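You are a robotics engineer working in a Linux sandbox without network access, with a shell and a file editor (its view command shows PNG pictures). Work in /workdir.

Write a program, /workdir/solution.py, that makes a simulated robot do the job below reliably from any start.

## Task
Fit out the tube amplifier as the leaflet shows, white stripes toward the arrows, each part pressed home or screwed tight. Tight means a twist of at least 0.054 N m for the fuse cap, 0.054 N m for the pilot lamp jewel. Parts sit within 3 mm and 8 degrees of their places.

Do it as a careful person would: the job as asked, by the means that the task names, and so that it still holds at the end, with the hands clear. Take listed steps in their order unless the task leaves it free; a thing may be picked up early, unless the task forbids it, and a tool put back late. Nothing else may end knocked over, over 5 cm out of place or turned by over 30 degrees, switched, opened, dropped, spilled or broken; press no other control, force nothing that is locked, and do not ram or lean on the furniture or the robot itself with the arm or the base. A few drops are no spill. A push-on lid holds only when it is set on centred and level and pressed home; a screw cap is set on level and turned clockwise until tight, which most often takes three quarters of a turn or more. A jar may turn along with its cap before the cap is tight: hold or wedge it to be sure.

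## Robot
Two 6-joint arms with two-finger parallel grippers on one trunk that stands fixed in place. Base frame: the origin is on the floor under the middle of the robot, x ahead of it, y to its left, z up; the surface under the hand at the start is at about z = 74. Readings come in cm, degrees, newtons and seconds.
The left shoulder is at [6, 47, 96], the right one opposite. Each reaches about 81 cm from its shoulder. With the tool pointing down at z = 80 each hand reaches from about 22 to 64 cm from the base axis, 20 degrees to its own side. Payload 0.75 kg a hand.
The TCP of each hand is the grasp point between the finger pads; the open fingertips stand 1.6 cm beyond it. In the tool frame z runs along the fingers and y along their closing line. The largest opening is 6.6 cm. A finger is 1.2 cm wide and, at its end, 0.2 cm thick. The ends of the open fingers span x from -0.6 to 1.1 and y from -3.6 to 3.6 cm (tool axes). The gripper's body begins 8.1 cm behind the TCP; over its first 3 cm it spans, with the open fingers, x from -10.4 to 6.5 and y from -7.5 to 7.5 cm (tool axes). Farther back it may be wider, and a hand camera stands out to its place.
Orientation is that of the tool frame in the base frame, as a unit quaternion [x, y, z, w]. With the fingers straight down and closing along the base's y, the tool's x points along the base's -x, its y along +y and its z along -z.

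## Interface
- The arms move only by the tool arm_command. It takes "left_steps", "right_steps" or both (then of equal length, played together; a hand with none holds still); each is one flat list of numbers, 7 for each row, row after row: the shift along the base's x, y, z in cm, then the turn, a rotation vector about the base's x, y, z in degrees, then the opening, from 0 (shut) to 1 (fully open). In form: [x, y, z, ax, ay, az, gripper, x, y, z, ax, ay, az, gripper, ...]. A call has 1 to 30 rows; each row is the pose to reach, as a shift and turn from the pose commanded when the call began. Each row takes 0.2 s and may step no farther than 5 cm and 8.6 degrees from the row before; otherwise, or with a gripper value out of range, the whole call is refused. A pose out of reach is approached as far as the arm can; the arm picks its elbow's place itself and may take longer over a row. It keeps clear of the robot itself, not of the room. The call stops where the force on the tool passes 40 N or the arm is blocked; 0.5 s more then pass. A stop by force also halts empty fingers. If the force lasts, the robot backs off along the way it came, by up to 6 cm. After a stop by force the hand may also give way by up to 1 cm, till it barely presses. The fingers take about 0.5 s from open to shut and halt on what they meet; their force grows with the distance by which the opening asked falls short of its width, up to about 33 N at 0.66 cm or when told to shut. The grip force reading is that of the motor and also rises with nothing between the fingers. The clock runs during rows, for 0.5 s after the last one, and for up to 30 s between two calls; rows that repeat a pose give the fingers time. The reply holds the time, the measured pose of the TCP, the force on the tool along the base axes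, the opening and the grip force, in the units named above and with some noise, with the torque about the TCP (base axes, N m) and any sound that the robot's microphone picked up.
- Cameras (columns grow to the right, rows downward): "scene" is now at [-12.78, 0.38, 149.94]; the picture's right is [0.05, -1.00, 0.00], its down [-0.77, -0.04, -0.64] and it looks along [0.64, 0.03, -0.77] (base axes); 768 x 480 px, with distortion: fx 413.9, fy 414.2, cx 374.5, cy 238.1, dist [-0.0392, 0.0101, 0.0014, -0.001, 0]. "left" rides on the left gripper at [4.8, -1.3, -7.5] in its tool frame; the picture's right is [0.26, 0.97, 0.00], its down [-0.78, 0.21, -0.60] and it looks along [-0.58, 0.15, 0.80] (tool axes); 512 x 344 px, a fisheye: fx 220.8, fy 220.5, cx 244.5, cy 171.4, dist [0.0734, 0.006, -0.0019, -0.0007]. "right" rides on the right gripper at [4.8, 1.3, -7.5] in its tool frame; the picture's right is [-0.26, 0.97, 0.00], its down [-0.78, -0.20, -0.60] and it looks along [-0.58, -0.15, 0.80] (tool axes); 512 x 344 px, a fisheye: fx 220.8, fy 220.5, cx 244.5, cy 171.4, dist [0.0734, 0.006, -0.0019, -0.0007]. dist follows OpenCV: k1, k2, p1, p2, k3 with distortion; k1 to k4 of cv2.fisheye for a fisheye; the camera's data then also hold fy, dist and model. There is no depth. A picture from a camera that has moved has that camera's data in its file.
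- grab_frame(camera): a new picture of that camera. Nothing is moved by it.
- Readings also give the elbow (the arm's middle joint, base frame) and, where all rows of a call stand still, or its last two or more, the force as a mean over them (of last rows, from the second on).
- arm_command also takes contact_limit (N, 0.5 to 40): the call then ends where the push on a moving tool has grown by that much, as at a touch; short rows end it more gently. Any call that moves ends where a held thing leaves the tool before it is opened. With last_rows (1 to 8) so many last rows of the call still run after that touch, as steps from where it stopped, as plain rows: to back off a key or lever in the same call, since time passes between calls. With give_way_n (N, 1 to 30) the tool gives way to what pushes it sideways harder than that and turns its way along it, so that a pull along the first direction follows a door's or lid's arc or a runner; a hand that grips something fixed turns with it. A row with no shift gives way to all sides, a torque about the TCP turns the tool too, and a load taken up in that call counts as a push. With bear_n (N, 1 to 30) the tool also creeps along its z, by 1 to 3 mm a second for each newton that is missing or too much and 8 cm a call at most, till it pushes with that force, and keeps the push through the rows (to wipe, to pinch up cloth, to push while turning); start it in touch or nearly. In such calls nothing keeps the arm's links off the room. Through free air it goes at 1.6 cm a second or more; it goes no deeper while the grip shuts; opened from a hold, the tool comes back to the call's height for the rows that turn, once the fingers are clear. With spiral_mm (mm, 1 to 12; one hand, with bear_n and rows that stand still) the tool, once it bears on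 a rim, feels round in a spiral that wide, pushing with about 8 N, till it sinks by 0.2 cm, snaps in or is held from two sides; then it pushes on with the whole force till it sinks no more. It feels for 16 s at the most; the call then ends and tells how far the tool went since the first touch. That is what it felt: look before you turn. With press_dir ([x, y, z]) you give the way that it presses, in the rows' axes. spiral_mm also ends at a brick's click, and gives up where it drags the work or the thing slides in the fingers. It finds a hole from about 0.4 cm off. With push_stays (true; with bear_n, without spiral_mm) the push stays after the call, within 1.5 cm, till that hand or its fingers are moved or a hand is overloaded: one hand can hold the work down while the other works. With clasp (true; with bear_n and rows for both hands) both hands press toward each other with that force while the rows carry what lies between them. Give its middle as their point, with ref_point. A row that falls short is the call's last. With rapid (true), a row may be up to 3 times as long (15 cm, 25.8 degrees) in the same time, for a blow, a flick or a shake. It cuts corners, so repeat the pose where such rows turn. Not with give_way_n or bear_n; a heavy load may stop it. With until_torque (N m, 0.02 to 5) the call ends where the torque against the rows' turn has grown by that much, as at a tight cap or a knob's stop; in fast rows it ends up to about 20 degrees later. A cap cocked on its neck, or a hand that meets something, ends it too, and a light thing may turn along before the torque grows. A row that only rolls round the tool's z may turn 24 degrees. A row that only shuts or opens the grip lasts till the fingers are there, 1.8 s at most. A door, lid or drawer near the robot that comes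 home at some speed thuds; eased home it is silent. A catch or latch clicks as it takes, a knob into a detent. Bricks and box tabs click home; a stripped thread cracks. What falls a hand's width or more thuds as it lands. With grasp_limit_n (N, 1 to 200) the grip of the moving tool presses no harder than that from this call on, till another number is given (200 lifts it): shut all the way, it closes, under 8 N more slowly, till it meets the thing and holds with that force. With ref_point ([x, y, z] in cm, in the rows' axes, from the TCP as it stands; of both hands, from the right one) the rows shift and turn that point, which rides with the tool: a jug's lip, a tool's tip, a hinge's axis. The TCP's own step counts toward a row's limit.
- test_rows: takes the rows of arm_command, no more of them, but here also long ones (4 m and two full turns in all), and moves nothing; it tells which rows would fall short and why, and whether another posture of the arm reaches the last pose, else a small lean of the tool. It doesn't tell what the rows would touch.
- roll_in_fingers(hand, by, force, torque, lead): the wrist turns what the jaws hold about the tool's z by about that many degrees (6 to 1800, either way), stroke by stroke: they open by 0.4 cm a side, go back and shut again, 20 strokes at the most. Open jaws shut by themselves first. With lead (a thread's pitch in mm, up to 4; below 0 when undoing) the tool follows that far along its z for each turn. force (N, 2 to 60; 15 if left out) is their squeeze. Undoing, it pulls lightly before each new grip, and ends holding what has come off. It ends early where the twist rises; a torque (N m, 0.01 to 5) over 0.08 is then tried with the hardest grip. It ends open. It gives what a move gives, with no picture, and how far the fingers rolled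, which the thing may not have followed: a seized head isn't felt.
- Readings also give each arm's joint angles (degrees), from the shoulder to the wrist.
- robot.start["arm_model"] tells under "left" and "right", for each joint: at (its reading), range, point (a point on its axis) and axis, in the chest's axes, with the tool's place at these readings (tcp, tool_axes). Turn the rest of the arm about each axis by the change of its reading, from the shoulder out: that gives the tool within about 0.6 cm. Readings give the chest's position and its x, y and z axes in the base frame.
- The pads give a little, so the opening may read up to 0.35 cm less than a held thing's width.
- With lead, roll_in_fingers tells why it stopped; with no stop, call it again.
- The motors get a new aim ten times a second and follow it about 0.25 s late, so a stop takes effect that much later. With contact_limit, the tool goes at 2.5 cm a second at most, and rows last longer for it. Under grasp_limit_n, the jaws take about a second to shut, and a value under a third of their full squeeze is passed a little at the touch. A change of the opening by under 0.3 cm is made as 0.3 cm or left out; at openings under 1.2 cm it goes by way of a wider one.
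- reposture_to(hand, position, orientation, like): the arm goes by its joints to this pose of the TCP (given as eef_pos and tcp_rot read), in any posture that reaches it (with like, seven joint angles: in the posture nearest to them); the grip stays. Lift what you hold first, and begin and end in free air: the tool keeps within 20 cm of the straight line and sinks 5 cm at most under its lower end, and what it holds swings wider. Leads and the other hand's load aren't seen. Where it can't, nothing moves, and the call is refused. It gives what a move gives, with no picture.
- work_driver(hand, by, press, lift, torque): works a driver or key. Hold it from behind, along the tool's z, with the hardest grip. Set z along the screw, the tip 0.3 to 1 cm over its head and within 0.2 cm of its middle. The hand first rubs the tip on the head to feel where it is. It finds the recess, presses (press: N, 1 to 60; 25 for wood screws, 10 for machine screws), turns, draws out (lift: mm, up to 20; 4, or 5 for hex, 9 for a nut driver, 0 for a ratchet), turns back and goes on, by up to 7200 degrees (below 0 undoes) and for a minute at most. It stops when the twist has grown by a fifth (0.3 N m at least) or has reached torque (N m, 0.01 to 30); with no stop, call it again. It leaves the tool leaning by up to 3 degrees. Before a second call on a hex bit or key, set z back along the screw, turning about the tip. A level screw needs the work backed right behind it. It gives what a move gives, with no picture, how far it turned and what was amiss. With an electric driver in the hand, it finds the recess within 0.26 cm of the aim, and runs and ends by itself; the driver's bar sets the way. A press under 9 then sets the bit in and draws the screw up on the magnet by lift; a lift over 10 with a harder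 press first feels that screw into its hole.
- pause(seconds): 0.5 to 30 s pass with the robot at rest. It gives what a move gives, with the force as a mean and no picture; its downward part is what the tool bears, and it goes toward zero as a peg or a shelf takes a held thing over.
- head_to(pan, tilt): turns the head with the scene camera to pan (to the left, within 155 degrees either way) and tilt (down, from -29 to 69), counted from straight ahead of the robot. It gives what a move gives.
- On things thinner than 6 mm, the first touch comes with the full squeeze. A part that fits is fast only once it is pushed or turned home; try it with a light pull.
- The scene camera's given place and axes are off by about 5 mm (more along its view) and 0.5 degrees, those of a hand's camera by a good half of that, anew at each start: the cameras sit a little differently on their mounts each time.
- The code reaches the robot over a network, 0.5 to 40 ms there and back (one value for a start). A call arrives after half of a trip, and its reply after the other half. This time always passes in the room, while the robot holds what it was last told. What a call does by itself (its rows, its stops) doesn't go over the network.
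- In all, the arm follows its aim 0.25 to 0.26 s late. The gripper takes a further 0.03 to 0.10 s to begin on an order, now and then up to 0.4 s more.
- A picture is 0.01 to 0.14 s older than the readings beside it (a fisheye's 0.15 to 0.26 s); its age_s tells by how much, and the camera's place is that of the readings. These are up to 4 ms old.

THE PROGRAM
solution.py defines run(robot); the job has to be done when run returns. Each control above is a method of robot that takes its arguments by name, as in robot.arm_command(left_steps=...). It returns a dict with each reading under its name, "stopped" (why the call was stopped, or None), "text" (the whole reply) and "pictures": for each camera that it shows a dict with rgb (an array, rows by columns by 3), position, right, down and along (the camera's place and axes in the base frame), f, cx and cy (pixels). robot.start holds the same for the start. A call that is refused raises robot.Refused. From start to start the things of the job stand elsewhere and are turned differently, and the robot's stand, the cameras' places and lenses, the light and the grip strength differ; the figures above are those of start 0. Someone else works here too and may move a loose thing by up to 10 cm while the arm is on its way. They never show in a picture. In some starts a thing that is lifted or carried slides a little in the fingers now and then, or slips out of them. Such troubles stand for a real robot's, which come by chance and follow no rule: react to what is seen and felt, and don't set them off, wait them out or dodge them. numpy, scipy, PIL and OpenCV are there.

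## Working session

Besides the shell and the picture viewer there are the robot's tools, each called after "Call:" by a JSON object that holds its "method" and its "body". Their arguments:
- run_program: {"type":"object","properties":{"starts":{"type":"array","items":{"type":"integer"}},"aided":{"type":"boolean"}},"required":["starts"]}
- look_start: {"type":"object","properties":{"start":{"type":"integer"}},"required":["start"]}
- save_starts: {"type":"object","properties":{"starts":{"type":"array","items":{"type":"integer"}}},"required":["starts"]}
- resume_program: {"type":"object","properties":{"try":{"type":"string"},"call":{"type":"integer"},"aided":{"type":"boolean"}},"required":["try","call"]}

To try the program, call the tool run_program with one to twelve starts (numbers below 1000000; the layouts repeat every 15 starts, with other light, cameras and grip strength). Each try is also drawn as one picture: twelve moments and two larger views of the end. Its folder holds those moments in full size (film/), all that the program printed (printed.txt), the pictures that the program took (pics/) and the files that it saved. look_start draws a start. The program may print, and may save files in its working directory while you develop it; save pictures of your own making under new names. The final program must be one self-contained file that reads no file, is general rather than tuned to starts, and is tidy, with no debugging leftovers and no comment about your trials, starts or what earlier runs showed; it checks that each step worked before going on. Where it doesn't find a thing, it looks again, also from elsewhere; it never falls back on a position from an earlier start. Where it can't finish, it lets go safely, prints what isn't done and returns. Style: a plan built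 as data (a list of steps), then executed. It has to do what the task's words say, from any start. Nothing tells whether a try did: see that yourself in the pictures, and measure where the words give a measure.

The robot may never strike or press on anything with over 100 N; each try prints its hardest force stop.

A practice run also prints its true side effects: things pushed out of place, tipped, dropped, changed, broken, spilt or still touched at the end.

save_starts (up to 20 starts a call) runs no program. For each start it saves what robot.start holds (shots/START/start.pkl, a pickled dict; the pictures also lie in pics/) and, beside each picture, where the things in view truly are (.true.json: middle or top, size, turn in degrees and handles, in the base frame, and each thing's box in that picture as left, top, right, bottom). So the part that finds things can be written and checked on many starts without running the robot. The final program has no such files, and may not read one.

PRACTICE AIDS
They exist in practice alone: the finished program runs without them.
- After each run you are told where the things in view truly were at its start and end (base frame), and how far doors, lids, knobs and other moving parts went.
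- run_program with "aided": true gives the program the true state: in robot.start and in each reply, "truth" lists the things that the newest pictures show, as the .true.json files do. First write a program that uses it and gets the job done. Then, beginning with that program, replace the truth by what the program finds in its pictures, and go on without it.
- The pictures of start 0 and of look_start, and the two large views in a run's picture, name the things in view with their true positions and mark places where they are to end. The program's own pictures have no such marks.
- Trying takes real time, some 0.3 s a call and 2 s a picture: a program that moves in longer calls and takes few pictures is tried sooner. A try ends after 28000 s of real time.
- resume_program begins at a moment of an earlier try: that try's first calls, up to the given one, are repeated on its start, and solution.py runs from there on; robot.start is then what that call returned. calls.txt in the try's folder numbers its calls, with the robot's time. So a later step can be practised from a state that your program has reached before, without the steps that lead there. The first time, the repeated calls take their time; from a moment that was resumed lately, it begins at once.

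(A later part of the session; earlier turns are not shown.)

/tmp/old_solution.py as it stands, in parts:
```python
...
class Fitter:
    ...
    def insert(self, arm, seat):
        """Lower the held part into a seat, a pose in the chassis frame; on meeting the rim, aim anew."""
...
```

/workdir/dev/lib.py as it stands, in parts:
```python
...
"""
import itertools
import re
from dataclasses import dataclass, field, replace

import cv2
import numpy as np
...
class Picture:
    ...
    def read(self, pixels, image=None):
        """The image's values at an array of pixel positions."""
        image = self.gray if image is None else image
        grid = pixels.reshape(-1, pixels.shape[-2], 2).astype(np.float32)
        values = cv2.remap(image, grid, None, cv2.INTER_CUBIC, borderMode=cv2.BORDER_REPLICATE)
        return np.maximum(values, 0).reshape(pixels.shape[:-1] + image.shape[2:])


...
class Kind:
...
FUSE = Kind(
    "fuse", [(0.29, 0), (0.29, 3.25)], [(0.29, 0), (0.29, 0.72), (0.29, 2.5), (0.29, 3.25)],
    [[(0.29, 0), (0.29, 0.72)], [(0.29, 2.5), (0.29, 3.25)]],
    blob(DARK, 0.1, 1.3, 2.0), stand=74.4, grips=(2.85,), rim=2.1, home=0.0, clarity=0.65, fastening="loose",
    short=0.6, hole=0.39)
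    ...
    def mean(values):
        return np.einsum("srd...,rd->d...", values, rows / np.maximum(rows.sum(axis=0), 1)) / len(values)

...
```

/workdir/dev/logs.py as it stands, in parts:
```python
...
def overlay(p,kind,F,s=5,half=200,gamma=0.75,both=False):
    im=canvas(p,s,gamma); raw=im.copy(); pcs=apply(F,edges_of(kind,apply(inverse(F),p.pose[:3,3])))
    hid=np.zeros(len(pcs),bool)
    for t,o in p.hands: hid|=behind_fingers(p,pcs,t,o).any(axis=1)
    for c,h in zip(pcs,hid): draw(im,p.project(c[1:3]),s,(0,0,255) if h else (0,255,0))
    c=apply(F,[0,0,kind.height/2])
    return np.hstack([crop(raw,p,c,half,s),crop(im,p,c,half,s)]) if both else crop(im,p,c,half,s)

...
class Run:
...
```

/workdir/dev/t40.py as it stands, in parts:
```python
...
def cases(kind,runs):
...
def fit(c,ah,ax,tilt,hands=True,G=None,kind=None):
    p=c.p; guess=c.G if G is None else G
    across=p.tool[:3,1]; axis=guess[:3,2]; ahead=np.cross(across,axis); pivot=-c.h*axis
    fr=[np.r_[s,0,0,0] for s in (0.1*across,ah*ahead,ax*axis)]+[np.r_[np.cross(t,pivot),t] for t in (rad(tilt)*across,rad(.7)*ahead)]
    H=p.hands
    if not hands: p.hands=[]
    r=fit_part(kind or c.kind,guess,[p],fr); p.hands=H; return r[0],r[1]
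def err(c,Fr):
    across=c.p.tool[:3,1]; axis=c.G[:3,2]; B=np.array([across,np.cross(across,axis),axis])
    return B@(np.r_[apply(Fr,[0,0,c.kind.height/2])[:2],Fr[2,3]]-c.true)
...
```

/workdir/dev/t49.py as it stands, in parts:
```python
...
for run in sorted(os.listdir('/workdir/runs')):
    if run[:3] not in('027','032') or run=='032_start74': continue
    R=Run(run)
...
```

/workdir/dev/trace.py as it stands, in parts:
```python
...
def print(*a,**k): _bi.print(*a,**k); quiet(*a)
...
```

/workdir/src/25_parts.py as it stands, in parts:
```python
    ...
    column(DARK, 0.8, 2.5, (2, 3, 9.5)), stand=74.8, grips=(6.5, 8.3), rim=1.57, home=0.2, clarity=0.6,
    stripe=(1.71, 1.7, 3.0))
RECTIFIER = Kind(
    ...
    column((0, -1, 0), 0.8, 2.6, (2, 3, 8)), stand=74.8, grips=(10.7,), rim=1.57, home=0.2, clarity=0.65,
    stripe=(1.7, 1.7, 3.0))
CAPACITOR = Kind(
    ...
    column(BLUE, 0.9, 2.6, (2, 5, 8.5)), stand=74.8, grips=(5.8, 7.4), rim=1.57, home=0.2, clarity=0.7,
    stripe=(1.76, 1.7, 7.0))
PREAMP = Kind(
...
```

```bash
cd /workdir; sed -i 's/stripe=(1.71, 1.7, 3.0)/stripe=(1.69, 1.7, 3.0)/; s/stripe=(1.7, 1.7, 3.0)/stripe=(1.69, 1.7, 3.0)/; s/stripe=(1.76, 1.7, 7.0)/stripe=(1.74, 1.7, 7.0)/' src/25_parts.py; ./build.sh dev/trace.py; cat dev/t40.py dev/t41.py dev/t45.py; python3 dev/t45.py 032 | head -70
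```

```text
# in-hand variants, own view only
from logs import *
import lib,re
def cases(kind,runs):
    for run in runs:
        R=Run(run); txt=open(f'/workdir/runs/{run}/trace.txt').read()
        tr={int(m[1]):(np.array([float(x) for x in m[2].split()]),int(m[3])) for m in re.finditer(r'\[(\d+)\]  view .*TRUE d \[(.*?)\] yaw \S+ tilt (\d+)',txt)}
        hs={int(m[1]):float(m[2]) for m in re.finditer(r'\[(\d+)\] choose .* h (\S+) lean',txt)}
        ends=np.array([[float(x) for x in v.split()] for v in re.findall(r'END.*TRUE d \[(.*?)\]',txt)])
        bias=np.median(ends,0) if len(ends)>3 else np.array([0,-.15,0]); bias[2]=0
        v2=dict(R.notes('view2')); prior=None; lastn=-99
        locs=R.notes('locate'); shuts=[n for n,nm,kw,r in R.log if nm=='arm_command' and kw.get('grasp_limit_n')==200]
        for n,r in R.notes('view'):
            if r[0]!=kind.name or n not in tr: continue
            m=v2[n][1][0][0] if n in v2 else n
            p=R.pic(m); W,T,C=r[1:4]; side=p.cam
            ln,lr=[l for l in locs if l[0]<n][-1]
            if ln>lastn:
                k=0; sh=[s for s in shuts if s>ln][0]; q=R.pic(ln)
                tool=q.tool@inverse(readpose(R.P[ln][3],side))@readpose(R.replies[sh],side)
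                prior=inverse(tool)@lr[1]; prior[1,3]=0; prior[:3,:3]=rot_vec(np.cross(prior[:3,2],prior[:3,2]*[1,0,1]))@prior[:3,:3]
            lastn=n; k+=1
            t=R.truth(m,kind,W[:3,3]); t2=R.truth(n,kind,W[:3,3])
            true=W[:3,3]+C[:3,:3]@(tr[n][0]-bias)   # xy of the middle, z of the foot
            h=hs[max(x for x in hs if x<n)]; h=min(kind.grips,key=lambda g:abs(g-h))
            yield NS(run=run[:3]+run[-2:],n=n,k=k,p=p,G=p.tool@prior,true=true,tilt=tr[n][1],h=h,kind=kind)
def fit(c,ah,ax,tilt,hands=True,G=None,kind=None):
    p=c.p; guess=c.G if G is None else G
    across=p.tool[:3,1]; axis=guess[:3,2]; ahead=np.cross(across,axis); pivot=-c.h*axis
    fr=[np.r_[s,0,0,0] for s in (0.1*across,ah*ahead,ax*axis)]+[np.r_[np.cross(t,pivot),t] for t in (rad(tilt)*across,rad(.7)*ahead)]
    H=p.hands
    if not hands: p.hands=[]
    r=fit_part(kind or c.kind,guess,[p],fr); p.hands=H; return r[0],r[1]
def err(c,Fr):
    across=c.p.tool[:3,1]; axis=c.G[:3,2]; B=np.array([across,np.cross(across,axis),axis])
    return B@(np.r_[apply(Fr,[0,0,c.kind.height/2])[:2],Fr[2,3]]-c.true)
def tl(Fr): return np.degrees(norm(Fr[:2,2]))
runs=[os.path.basename(d) for d in sorted(glob.glob('/workdir/runs/02[7-9]_*')+glob.glob('/workdir/runs/03[01]_*'))]
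if __name__=='__main__':
  ims=[]
  for c in cases(FUSE,runs):
    out='%s %d #%d tilt %2d prior %s t%.0f'%(c.run,c.n,c.k,c.tilt,err(c,c.G),tl(c.G))
    for args in [(.08,.08,.8,False),(.08,.08,6,False),(.1,.4,6,False)]:
        Fr,s=fit(c,*args)
        out+=' | %.2f %s t%.0f'%(s,err(c,Fr),tl(Fr))
        if args==(.08,.08,6,False):
            p=c.p; H=p.hands; p.hands=[]; im=overlay(p,FUSE,Fr,3,100,both=True); p.hands=H; cv2.putText(im,'%s %d'%(c.run,c.n),(5,15),0,.5,(0,255,255)); ims.append(im)
    print(out)
  while len(ims)%5: ims.append(0*ims[0])
  cv2.imwrite('/workdir/v/a.png',np.vstack([np.hstack(ims[i:i+5]) for i in range(0,len(ims),5)]))
from t40 import *
import pickle
if not os.path.exists('cases.pkl'):
    C={k:[c for c in cases(KINDS[k],runs[:8]) if c.k<=2] for k in KINDS}
else: C=None
rng=np.random.default_rng(1)
for k in ["shield","jewel","knob"]:
    kind=KINDS[k]; rows=[]
    for c in C[k][:40]:
        h=kind is not FUSE
        F,sf=fit(c,.08,.08,.8,h); S,ss=fit(c,.45 if h else .1,.45,6,h); S2,ss2=fit(c,.2 if h else .1,.45,6,h)
        # a simulated slide
        across=c.p.tool[:3,1]; axis=c.G[:3,2]; ahead=np.cross(across,axis); t=rad(rng.normal()*3)*across
        G2=nudged(c.G,np.r_[ahead*rng.normal()*.15+axis*rng.normal()*.35+np.cross(t,-c.h*axis),t])
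        F3,sf3=fit(c,.08,.08,.8,h,G2); S3,ss3=fit(c,.2 if h else .1,.45,6,h,G2); 
        rows.append([sf,ss,ss2,sf3,ss3]+[norm(err(c,x)[:2]) for x in (c.G,F,S,S2,G2,F3,S3)]+[abs(tl(x)-c.tilt) for x in (F,S,S2,F3,S3)])
    r=np.array(rows); q=lambda a:'%.2f/%.2f'%(np.median(a),np.percentile(a,92))
    print(k,len(r),'scores',r[:,:5].mean(0),'gain45 %s gain20 %s'%(q(r[:,1]-r[:,0]),q(r[:,2]-r[:,0])),'max',(r[:,2]-r[:,0]).max().round(2))
    print('    err prior %s firm %s slid45 %s slid20 %s | perturbed %s firm %s slid %s chosen %s'%(*[q(r[:,i]) for i in range(5,12)],q(np.where(r[:,4]>r[:,3]+.06,r[:,11],r[:,10]))),'tilt err',[q(r[:,i]) for i in range(12,17)])
from th import *
import re
for d in sorted(glob.glob('/workdir/runs/02[7-9]_*')+glob.glob('/workdir/runs/03[0-2]_*')):
    R=Run(os.path.basename(d)); t=open(d+'/trace.txt').read()
    ns=[int(x) for x in re.findall(r'\[(\d+)\] ===== fuse \(',t)]
    if not ns: continue
    tr={n:[x for x in r.get('truth',[]) if 'glass fuse' in x['name']] for n,r in R.replies.items() if n>=ns[0]}
    tr={n:x[0] for n,x in tr.items() if x}
    seated=[x for x in tr.values() if abs(x['centre'][2]-81.2)<.06 and x['tilt']<3]
    if not seated: continue
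    S=np.array(seated[-1]['centre'][:2]); out=[]; prev=None
    lows=[(int(m[1]),float(m[2])) for m in re.finditer(r'\[(\d+)\]  lower h (\S+)',t) if int(m[1])>ns[0]]
    views=[n for n,r in R.notes('view') if r[0]=='fuse']
    for n,h in lows:
        v=[x for x in views if x<n]
        if not v or n-v[-1]>16: continue
        seq=[(k,tr[k]) for k in range(v[-1],n+1) if k in tr and norm(np.array(tr[k]['centre'][:2])-S)<1.5]
        out.append('h%.1f: '%h+' '.join('(%d,%d|%d t%d)'%(*np.round(10*(np.array(x['centre'][:2])-S)),round(10*(x['foot_top_z'][0]-81.7)),x['tilt']) for k,x in seq if -.6<x['foot_top_z'][0]-81.7<.5))
    print(R.name); [print('    ',o) for o in out]
027_start61
     h-0.1: (2,2|1 t4) (2,2|0 t4) (0,0|-3 t5)
027_start63
     h0.7: (2,2|1 t8) (2,1|-4 t8)
027_start64
     h1.7: (1,1|3 t3) (3,1|3 t4) (4,2|1 t4) (4,2|1 t4) (4,2|1 t4)
     h0.6: (5,3|1 t4) (4,2|3 t4) (3,0|4 t6) (3,1|2 t6) (3,1|0 t6) (3,1|-1 t6)
027_start65
     h0.6: (3,-1|4 t7) (3,1|0 t7) (3,1|-1 t7) (3,0|-4 t7)
027_start69
     h-0.1: (-1,-1|0 t1) (-1,0|-4 t1)
027_start70
     h0.1: (0,-2|3 t1) (-1,-1|1 t1) (1,0|1 t1) (0,0|0 t1) (0,0|0 t1)
028_start60
     h1.4: (0,1|3 t5) (0,1|2 t5)
     h1.1: (-2,-1|1 t6) (-1,0|0 t5) (0,1|-1 t5)
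     h0.0: (0,-1|1 t5) (1,1|-1 t5) (1,0|-4 t5)
030_start62
     h1.6: (-9,-1|3 t5) (-6,-1|3 t6) (-7,-1|1 t5) (-8,-1|1 t5) (-8,-1|1 t5)
     h0.1: (-5,0|4 t6) (-5,0|0 t6) (-5,1|-3 t6)
031_start60
     h0.1: (-1,0|0 t1) (-1,1|-5 t1)
032_start66
     h1.5: (2,0|4 t1) (2,0|3 t1) (2,0|0 t1) (1,0|0 t2) (1,0|0 t2)
     h1.5: (1,-1|0 t1) (1,-1|0 t1) (0,-1|-1 t1)
     h1.6: (3,1|4 t1) (3,-1|1 t1) (2,-1|1 t1) (3,-1|1 t1)
     h1.5: (1,-2|1 t1) (1,0|0 t1)
     h1.5: (0,0|4 t1) (0,0|1 t1) (0,0|1 t1) (1,0|0 t1)
     h1.6: (1,1|4 t1) (1,1|2 t1) (2,1|1 t2) (2,1|1 t2)
     h1.5: (2,-2|2 t1) (1,-1|0 t1) (1,0|0 t1)
     h0.0: 
     h0.2: (0,-1|3 t0) (0,-1|0 t1) (0,-1|-4 t1) (0,-2|-5 t1)
032_start67
     h1.4: (1,0|2 t1) (1,1|0 t0) (1,1|0 t1) (1,1|-1 t3)
     h1.9: (1,0|4 t1)
     h0.1: (2,2|4 t2) (0,0|0 t3) (1,1|-2 t3) (1,1|-5 t3)
032_start68
     h0.0: (0,0|1 t1) (0,1|-1 t1) (0,1|-5 t1)
032_start71
     h1.6: (1,0|3 t1) (3,2|1 t1) (3,2|1 t1)
     h1.1: (2,-3|1 t11) (5,0|1 t10) (6,0|1 t10)
     h0.1: (0,-1|3 t1) (0,-1|-1 t1) (0,-1|-2 t1) (0,0|-5 t2) (0,0|-5 t2)
032_start72
     h-0.2: (2,2|4 t1) (1,2|1 t1) (1,1|-3 t2)
032_start73
     h1.6: (1,-1|0 t1) (2,0|0 t1) (2,1|0 t2)
     h-0.0: (1,1|1 t2) (1,1|0 t2)
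032_start77
     h1.7: (2,0|2 t1) (3,3|3 t0) (3,2|1 t1) (3,2|1 t1) (3,3|1 t1)
     h1.5: (2,1|2 t2) (2,0|0 t2) (2,1|0 t2) (2,1|0 t2)
     h1.6: (3,1|3 t2) (3,2|1 t2) (3,2|1 t2) (3,2|1 t2)
     h1.6: (3,1|1 t0) (5,2|1 t1)
     h0.2: (1,1|-1 t2) (1,1|-4 t3)
```

```bash
cd /workdir; for s in 66 77 71; do awk '/===== fuse \(/{f=1} /===== preamp/{f=0} f' runs/032_start$s/trace.txt | cut -c1-170 | head -24; done
```

```text
[306] ===== fuse (5.8, -4.4)
[306] choose right [ 58.73 -27.78  74.4 ] cost 0.2 h 2.9 lean 12 head 6 turn 12  
[308]  locate 1 True 0.60 [ 58.73 -27.73] TRUE d [-0.03 -0.25  0.  ] yaw -5 tilt 0
[310]  locate 1 True 0.61 [ 58.83 -27.68] TRUE d [ 0.02 -0.35  0.  ] yaw -5 tilt 0
[310]  locate 2 True 0.50 [ 58.81 -27.69] TRUE d [ 0.01 -0.33  0.  ] yaw -5 tilt 0
[313]  lower h 0.03 off [0.04 0.01] rot [ 0.1 -0.1 -0.2] F [-4.9, -2.3, 4.4]
[314]  took opening 0.48 of 0.58 pad off [0.13 0.04 0.02]
[317]  view None fits 0.58 0.57 moved [ 0.05  0.06 -0.01]  marks [35] at [ 5.63 -4.42  4.73] yaw 97.7 tilt [ 0.8 -0.4] TRUE d [-0.04 -0.18 -0.03] yaw 7 tilt 0
[320]  view None fits 0.52 0.52 moved [-0.02  0.05  0.01]  marks [35] at [ 5.72 -4.52  3.61] yaw 97.4 tilt [0.  0.8] TRUE d [-0.03 -0.09 -0.01] yaw 7 tilt 1
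[326]  lower h 1.53 off [0.05 0.04] rot [-0.8  0.9 -0.4] F [-16.8, -16.7, 8.5]
[330]  view None fits 0.57 0.50 moved [-0.06  0.04  0.02]  marks [34] at [ 5.82 -4.5   3.74] yaw 97.7 tilt [-0.5  0.2] TRUE d [-0.02 -0.11 -0.04] yaw 6 tilt 1
[340]  lower h 1.47 off [-0.01  0.02] rot [ 1.5 -1.3  0.2] F [10.6, 12.2, 3.7]
[345]  view None fits 0.51 0.56 moved [-0.08  0.06  0.04]  marks [34] at [ 5.67 -4.38  3.44] yaw 97.9 tilt [0.4 0.3] TRUE d [ 0.04 -0.03 -0.04] yaw 6 tilt 0
[354]  lower h 1.63 off [ 0.07 -0.05] rot [-0.4  1.2 -0.4] F [-12.3, -11.4, 8.0]
[359]  view None fits 0.48 0.52 moved [-0.1   0.05  0.01]  marks [33] at [ 5.74 -4.38  3.59] yaw 97.6 tilt [ 0.4 -0.2] TRUE d [-0.03 -0.03  0.01] yaw 5 tilt 0
[364]  lower h 1.54 off [-0.16 -0.03] rot [-0.2  0.1 -0.4] F [-4.2, -4.6, 5.9]
[368]  view None fits 0.54 0.51 moved [-0.06  0.05  0.01]  marks [34] at [ 5.82 -4.49  3.65] yaw 97.4 tilt [ 0.1 -0.4] TRUE d [-0.03 -0.12  0.05] yaw 4 tilt 0
[374]  lower h 1.50 off [0.07 0.08] rot [-0.5  0.6 -0. ] F [3.3, 4.6, 8.0]
[379]  view None fits 0.46 0.52 moved [-0.08  0.05  0.02]  marks [34] at [ 5.75 -4.41  3.68] yaw 97.4 tilt [-0.1  0.2] TRUE d [-0.05 -0.1   0.02] yaw 3 tilt 0
[385]  lower h 1.61 off [0.11 0.13] rot [ 1.8 -1.2  0.3] F [13.4, 15.5, 3.4]
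[390]  view None fits 0.51 0.50 moved [-0.06  0.06  0.02]  marks [34] at [ 5.82 -4.4   3.38] yaw 97.4 tilt [-0.4 -0.3] TRUE d [-0.02 -0.11  0.02] yaw 3 tilt 1
[398]  lower h 1.46 off [-0.08  0.15] rot [-0.8 -0.  -0.4] F [-9.2, -9.4, 6.9]
fit: the fuse does not find its seat
[402] put back
[442] ===== fuse (5.8, -4.4)
[442] choose right [ 61.9  -21.94  74.4 ] cost 1.4 h 2.9 lean 36 head -30 turn 60  
[444]  locate 1 True 0.61 [ 61.69 -21.9 ] TRUE d [ 0.11 -0.17  0.  ] yaw -15 tilt 0
[446]  locate 1 True 0.62 [ 61.61 -21.85] TRUE d [ 0.17 -0.09  0.  ] yaw -15 tilt 0
[446]  locate 2 True 0.57 [ 61.63 -21.87] TRUE d [ 0.15 -0.11  0.  ] yaw -15 tilt 0
[448]  lower h -0.11 off [-0.11  0.02] rot [0.  0.3 0.4] F [-2.7, -0.5, 4.3]
[449]  took opening 0.51 of 0.58 pad off [-0.08  0.04 -0.12]
[452]  view None fits 0.50 0.51 moved [-0.01  0.05 -0.07]  marks [16] at [ 5.78 -4.39  4.62] yaw 144.9 tilt [1.1 0.2] TRUE d [-0.01 -0.04 -0.02] yaw 45 tilt 0
[455]  view None fits 0.47 0.53 moved [0.07 0.01 0.1 ]  marks [22] at [ 5.79 -4.26  3.41] yaw 144.6 tilt [-1.3 -0.3] TRUE d [-0.12 -0.15 -0.11] yaw 45 tilt 1
[462]  lower h 1.73 off [0.12 0.12] rot [-1.2  0.  -0.7] F [-3.4, -3.5, 9.1]
[467]  view None fits 0.47 0.47 moved [ 0.02  0.03 -0.05]  marks [23] at [ 5.79 -4.47  3.26] yaw 145.0 tilt [1.  0.5] TRUE d [-0.03 -0.06  0.04] yaw 45 tilt 1
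[476]  lower h 1.46 off [0.01 0.06] rot [ 2.9 -1.4  1.2] F [10.5, 15.5, 1.3]
[480]  view None fits 0.61 0.61 moved [-0.07  0.01  0.  ]  marks [19] at [ 5.8  -4.5   3.77] yaw 144.7 tilt [0.  0.6] TRUE d [-0.04 -0.03 -0.07] yaw 44 tilt 1
[486]  lower h 1.64 off [0.03 0.1 ] rot [-0.3  0.5 -0.2] F [-11.1, -13.5, 8.7]
[490]  view None fits 0.55 0.55 moved [-0.07 -0.04  0.02]  marks [20] at [ 5.82 -4.37  3.68] yaw 144.5 tilt [-0.8  0.2] TRUE d [-0.15 -0.05 -0.08] yaw 43 tilt 2
[495]  lower h 1.63 off [0.11 0.09] rot [ 0.9 -1.9  0.1] F [16.9, 21.2, -3.1]
[499]  view None fits 0.56 0.59 moved [-0.11 -0.01 -0.01]  marks [21] at [ 5.73 -4.42  3.63] yaw 144.6 tilt [0.9 1.1] TRUE d [-0.06 -0.   -0.03] yaw 43 tilt 2
[510]  lower h 0.17 off [ 0.05 -0.06] rot [-1.   0.8 -0.4] F [-5.4, -6.0, 13.1]
[513]  END fit 0.52 [-0.    0.   -0.12] tilt 0.2 marks 24 TRUE d [ 0.04 -0.34  0.  ] yaw 40 tilt 0
[348] ===== fuse (5.8, -4.4)
[348] choose right [ 53.09 -33.72  74.4 ] cost 0.3 h 2.9 lean 18 head 162 turn -144  
[351]  locate 1 True 0.50 [ 53.27 -33.85] TRUE d [-0.17 -0.39  0.  ] yaw 9 tilt 0
[353]  locate 1 True 0.65 [ 53.21 -33.81] TRUE d [-0.14 -0.32  0.  ] yaw 9 tilt 0
[353]  locate 2 True 0.59 [ 53.2  -33.81] TRUE d [-0.14 -0.32  0.  ] yaw 9 tilt 0
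[357]  lower h -0.25 off [0.81 0.22] rot [ 0.4 -2.  -0.1] F [-21.5, -5.4, 2.7]
[360]  took opening 0.50 of 0.58 pad off [-0.03 -0.11 -0.13]
[364]  view None fits 0.41 0.41 moved [ 0.1   0.03 -0.01]  marks [33] at [ 6.13 -4.48  3.95] yaw -52.4 tilt [-0.   0.6] TRUE d [-0.05 -0.22  0.05] yaw -136 tilt 1
[367]  view None fits 0.49 0.51 moved [-0.01  0.05  0.04]  marks [33] at [ 5.9  -4.52  3.23] yaw -52.3 tilt [0.3 1.2] TRUE d [-0.11 -0.08  0.07] yaw -136 tilt 1
[373]  lower h 1.56 off [0.21 0.24] rot [ 0.1 -0.1  0.1] F [-10.3, -12.3, 3.9]
[379]  view None fits 0.45 0.56 moved [ 0.53  0.11 -0.48]  marks [30] at [ 5.44 -3.68  3.17] yaw -51.6 tilt [  4.2 -11.3] TRUE d [ 0.04 -0.72  0.53] yaw -136 tilt 2
[389]  lower h 1.05 off [0.63 0.06] rot [ 1.1 -0.1 -0.2] F [-8.5, -8.4, 5.5]
[394]  view None fits 0.47 0.48 moved [ 0.05  0.1  -0.02]  marks [39] at [ 5.85 -4.9   3.92] yaw -51.7 tilt [-2.9 10.4] TRUE d [-0.06  0.1  -0.02] yaw -137 tilt 11
[407]  lower h 0.14 off [0.   0.08] rot [ 2.5 -2.2  0.7] F [10.0, 10.0, -1.3]
[410]  END fit 0.64 [-0.    0.    0.02] tilt 0.3 marks 32 TRUE d [-0.12 -0.2   0.  ] yaw -137 tilt 0
```

```bash
cd /workdir; cat > dev/t51.py <<'E'
from t40 import *
runs=[r for r in sorted(os.listdir('/workdir/runs')) if r[:3] in('027','032','031') and r!='032_start74']
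C=[c for c in cases(FUSE,runs) if c.tilt<=2]
print(len(C))
def mk(r,cap,L,rg=None):
    return replace(FUSE,hull=[(r,0),(r,L)],rings=[(r,0),(r,cap),(r,L-cap),(r,L)],solids=[[(r,0),(r,cap)],[(r,L-cap),(r,L)]])
def ev(k,args=(.08,.08,.8)):
    E=[];S=[]
    for c in C:
        F,s=fit(c,*args,False,kind=k); E.append(err(c,F)); S.append(s)
    E=np.array(E); return 'score %.3f'%np.mean(S),'mean',E.mean(0),'sd',E.std(0)
E=np.array([err(c,c.G) for c in C]); print('prior',E.mean(0),E.std(0))
for r,cap,L in [(.29,.72,3.25),(.3,.72,3.2),(.32,.72,3.2),(.27,.72,3.2),(.3,.6,3.2),(.3,.66,3.2),(.3,.8,3.2),(.3,.66,3.1)]:
    print(r,cap,L,*ev(mk(r,cap,L)))
ims=[]
for c in C[::max(1,len(C)//8)][:8]:
    F,s=fit(c,.08,.08,.8,False); p=c.p; H=p.hands; p.hands=[]; ims.append(overlay(p,FUSE,F,5,150,both=True)); p.hands=H
cv2.imwrite('/workdir/v/a.png',np.vstack([np.hstack(ims[i:i+2]) for i in range(0,8,2)]))
E
time python3 dev/t51.py
```

```text
46
prior [-0.01 -0.11  0.01] [0.04 0.14 0.07]
0.29 0.72 3.25 score 0.501 mean [ 0.01 -0.09  0.02] sd [0.04 0.14 0.06]
0.3 0.72 3.2 score 0.483 mean [ 0.01 -0.08  0.04] sd [0.04 0.14 0.06]
0.32 0.72 3.2 score 0.449 mean [ 0.   -0.06  0.03] sd [0.04 0.15 0.07]
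0.27 0.72 3.2 score 0.517 mean [ 0.01 -0.09  0.06] sd [0.05 0.13 0.06]
0.3 0.6 3.2 score 0.549 mean [-0.   -0.04  0.03] sd [0.04 0.15 0.06]
0.3 0.66 3.2 score 0.517 mean [ 0.   -0.06  0.04] sd [0.04 0.14 0.06]
0.3 0.8 3.2 score 0.457 mean [ 0.01 -0.1   0.03] sd [0.04 0.14 0.08]
0.3 0.66 3.1 score 0.482 mean [ 0.   -0.07  0.07] sd [0.05 0.13 0.08]
real	0m7.874s
user	0m7.736s
sys	0m0.310s
```

View /workdir/v/a.png

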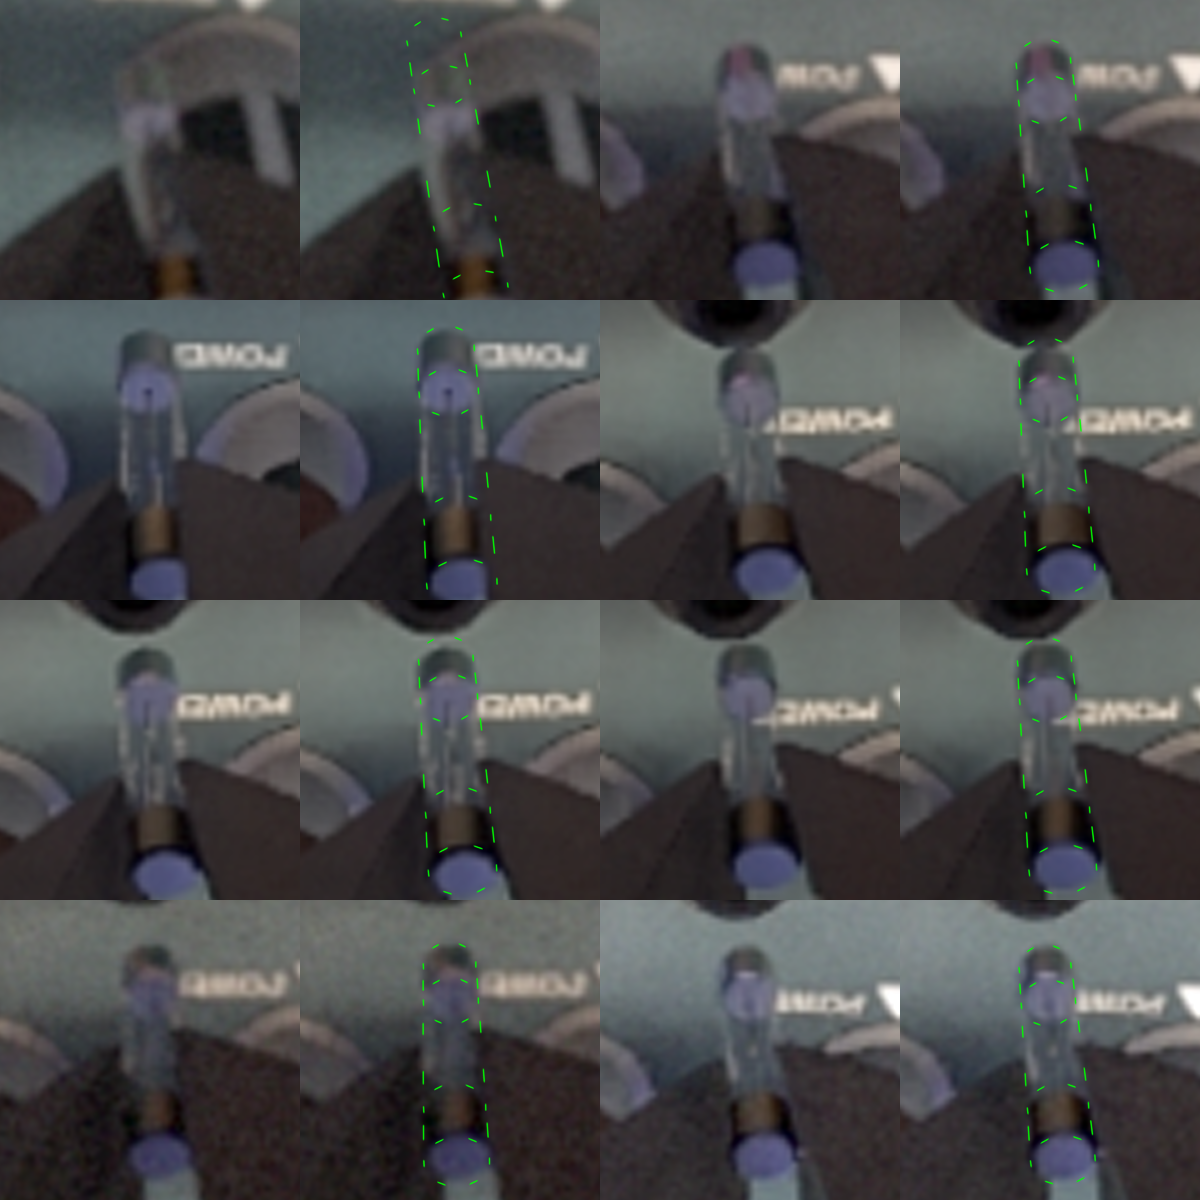

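```bash
cd /workdir; python3 - <<'E'
s=open('dev/t51.py').read()
s=s[:s.index("for r,cap,L in")].replace("return 'score %.3f'%np.mean(S),'mean',E.mean(0),'sd',E.std(0)","return 'score %.3f'%np.mean(S),'med',np.median(E,0),'mad',1.5*np.median(abs(E-np.median(E,0)),0)")
s+="""
import itertools
for r,cap,L in itertools.product((.26,.28,.3),(.5,.55,.6),(3.2,3.28)):
    print(r,cap,L,*ev(mk(r,cap,L)))
"""
open('dev/t51.py','w').write(s)
E
python3 dev/t51.py; python3 - <<'E'
import sys; sys.path.insert(0,'/workdir/dev')
from logs import *
R=Run('032_start66')
print([t for r in R.replies.values() for t in r.get('truth',[]) if 'glass fuse' in t['name']][0])
E
```

```text
46
prior [-0.01 -0.11  0.01] [0.04 0.14 0.07]
0.26 0.5 3.2 score 0.485 med [ 0.01 -0.03  0.06] mad [0.05 0.09 0.06]
0.26 0.5 3.28 score 0.476 med [ 0.03 -0.03  0.01] mad [0.05 0.09 0.06]
0.26 0.55 3.2 score 0.499 med [ 0.02 -0.04  0.05] mad [0.05 0.09 0.05]
0.26 0.55 3.28 score 0.488 med [ 0.04 -0.04  0.01] mad [0.05 0.09 0.06]
0.26 0.6 3.2 score 0.532 med [ 0.02 -0.06  0.06] mad [0.05 0.08 0.06]
0.26 0.6 3.28 score 0.513 med [ 0.03 -0.05  0.01] mad [0.05 0.08 0.06]
0.28 0.5 3.2 score 0.495 med [ 0.   -0.01  0.04] mad [0.04 0.1  0.06]
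0.28 0.5 3.28 score 0.477 med [ 0.01 -0.02  0.02] mad [0.03 0.13 0.06]
0.28 0.55 3.2 score 0.524 med [ 0.   -0.02  0.03] mad [0.04 0.08 0.05]
0.28 0.55 3.28 score 0.497 med [ 0.01 -0.02  0.  ] mad [0.04 0.1  0.06]
0.28 0.6 3.2 score 0.555 med [ 0.01 -0.03  0.04] mad [0.04 0.08 0.06]
0.28 0.6 3.28 score 0.537 med [ 0.01 -0.03 -0.  ] mad [0.04 0.08 0.05]
0.3 0.5 3.2 score 0.509 med [0.   0.   0.03] mad [0.04 0.1  0.06]
0.3 0.5 3.28 score 0.494 med [ 0.01 -0.01  0.01] mad [0.03 0.13 0.06]
0.3 0.55 3.2 score 0.539 med [ 0.   -0.    0.01] mad [0.04 0.09 0.05]
0.3 0.55 3.28 score 0.515 med [ 0.   -0.01 -0.  ] mad [0.04 0.1  0.07]
0.3 0.6 3.2 score 0.549 med [ 0.   -0.01  0.02] mad [0.03 0.09 0.05]
0.3 0.6 3.28 score 0.535 med [ 0.01 -0.01 -0.01] mad [0.04 0.09 0.06]
{'name': 'glass fuse', 'centre': [58.1, -28.3, 76.0], 'size': [0.6, 0.6, 3.2], 'yaw': -91.0, 'tilt': 0, 'foot_top_z': [74.4, 77.6]}
```

```bash
cd /workdir; grep -H -E "^(fit|recover|survey|set_up|park|free_hands):" runs/027*/trace.txt runs/032*/trace.txt | sed 's/runs.//; s/.trace.txt//' | grep -v start74 | cut -c1-120 | uniq -c | head -70
```

```text
      5 027_start63:fit: the power tube is not where it was
      1 027_start64:fit: the knob is not where it was
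      1 027_start65:fit: the knob is not where it was
      1 027_start69:fit: the capacitor does not find its seat
      1 027_start69:fit: the knob is not where it was
      1 032_start66:fit: the fuse does not find its seat
      1 032_start67:fit: the fingers did not close on the preamp tube
      6 032_start67:fit: the preamp tube is not where it was
      1 032_start67:fit: the fuse cap is not where it was
      1 032_start67:fit: the jewel does not get tight
      4 032_start67:fit: no jewel is to be seen
      1 032_start68:fit: the jewel does not get tight
      4 032_start68:fit: no jewel is to be seen
      1 032_start71:fit: the power tube is not to be seen in its seat
      1 032_start71:fit: the left arm was stopped: stopped in row 11 (left hand): the force on the tool passed its limit at 40 N
      2 032_start71:recover: the power tube can't be set in with this grip
      1 032_start72:fit: the jewel does not get tight
      4 032_start72:fit: no jewel is to be seen
      1 032_start77:fit: the power tube does not find its seat
```

```bash
cd /workdir; grep -n -B12 -A4 -m2 "not where it was" runs/027_start63/trace.txt | cut -c1-200 | head -50; python3 - <<'E'
import sys; sys.path.insert(0,'/workdir/dev')
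from logs import *
R=Run('027_start63'); last={}
for n,r in R.replies.items():
    if r.get('pictures') and ('scene' in r['pictures'] or n==0): print(n,[(t['centre'],t['tilt']) for t in r['truth'] if 'power' in t['name']])
E
```

```text
201-[183]  took opening 2.97 of 3.10 pad off [ 0.02  0.15 -0.2 ]
202-[186]   stripe 1 turn 1 sure 72.5
203-[186]  view None fits 0.47 0.52 moved [-0.04 -0.04  0.01] marks 9 [-0.02 -0.01 -0.  ] at [-8.81  0.94  3.91] yaw 1.1 tilt [-0.1  0.8] TRUE d [-0.04 -0.13 -0.01] yaw 2 tilt 0
204-[188]   stripe 0 turn 0 sure 80.6
205-[188]  view None fits 0.50 0.49 moved [-0.02 -0.03 -0.01] marks 9 [-0.   -0.01 -0.  ] at [-8.71  0.96  2.48] yaw 0.1 tilt [0.3 0.1] TRUE d [-0.04 -0.17  0.02] yaw 1 tilt 0
206-[197]  lower h 0.14 off [-0.01  0.  ] rot [0.9 0.6 0.5] F [-1.6, 1.6, 7.2]
207-   [200] heard: snap
208-[201]  pressed [-8.83  0.93  0.23] yaw 0.7 tilt [1.2 0.7] ['snap']
209-[204]  END fit 0.48 [ 0.04 -0.   -0.13] tilt 0.8 marks 9 TRUE d [-0.05 -0.21  0.  ] yaw 1 tilt 0
210-[204] ===== power tube (-14.5, 1.0)
211-[204] choose left [52.97 41.2  74.8 ] cost 0.9 h 8.3 lean 18 head 18 turn -38 sure 7.2 views 20 
212-[206]  locate 1 False 0.10 [52.97 41.2 ] 
213:fit: the power tube is not where it was
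214-[209] survey 19 [49.93 -0.54] [('shield', [30.1, 19.3]), ('shield', [38.7, 25.6]), ('shield', [30.4, 34.4]), ('knob', [41.5, -39.0]), ('knob', [38.4, -27.3]), ('knob', [28.8, -12.9]), ('fuse c', [
215-[209] ===== power tube (-14.5, 1.0)
216-[209] choose left [52.97 41.2  74.8 ] cost 2.0 h 8.3 lean 18 head -36 turn -38 sure 7.2 views 20 
217-[212]  locate 1 False 0.20 [52.97 41.2 ] 
218:fit: the power tube is not where it was
219-[216] survey 19 [49.93 -0.54] [('shield', [30.1, 19.3]), ('shield', [38.7, 25.6]), ('shield', [30.4, 34.4]), ('knob', [38.4, -27.3]), ('knob', [41.5, -39.0]), ('knob', [28.8, -12.9]), ('fuse c', [
220-[216] ===== power tube (-14.5, 1.0)
221-[216] choose left [52.97 41.2  74.8 ] cost 3.0 h 6.5 lean 12 head 102 turn -38 sure 7.2 views 20 
222-[219]  locate 1 False 0.15 [52.97 41.2 ] 
0 [([59.4, 40.9, 80.2], 0), ([59.0, 34.5, 80.2], 0), ([58.7, 28.2, 80.2], 0), ([53.4, 41.3, 80.2], 0)]
4 [([59.4, 40.9, 80.2], 0), ([59.0, 34.5, 80.2], 0), ([58.7, 28.2, 80.2], 0), ([53.4, 41.3, 80.2], 0)]
42 [([59.4, 40.9, 80.2], 0), ([59.0, 34.5, 80.2], 0), ([58.7, 28.2, 80.2], 0), ([53.4, 41.3, 80.2], 0)]
209 [([49.2, 8.0, 85.3], 0), ([51.8, -3.3, 85.3], 0), ([50.5, 2.3, 85.3], 0), ([47.4, 40.4, 77.8], 92)]
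216 [([49.2, 8.0, 85.3], 0), ([51.8, -3.3, 85.3], 0), ([50.5, 2.3, 85.3], 0), ([47.4, 40.4, 77.8], 92)]
223 [([49.2, 8.0, 85.3], 0), ([51.8, -3.3, 85.3], 0), ([50.5, 2.3, 85.3], 0), ([47.4, 40.4, 77.8], 92)]
230 [([49.2, 8.0, 85.3], 0), ([51.8, -3.3, 85.3], 0), ([50.5, 2.3, 85.3], 0), ([47.4, 40.4, 77.8], 92)]
236 [([49.2, 8.0, 85.3], 0), ([51.8, -3.3, 85.3], 0), ([50.5, 2.3, 85.3], 0), ([47.4, 40.4, 77.8], 92)]
```

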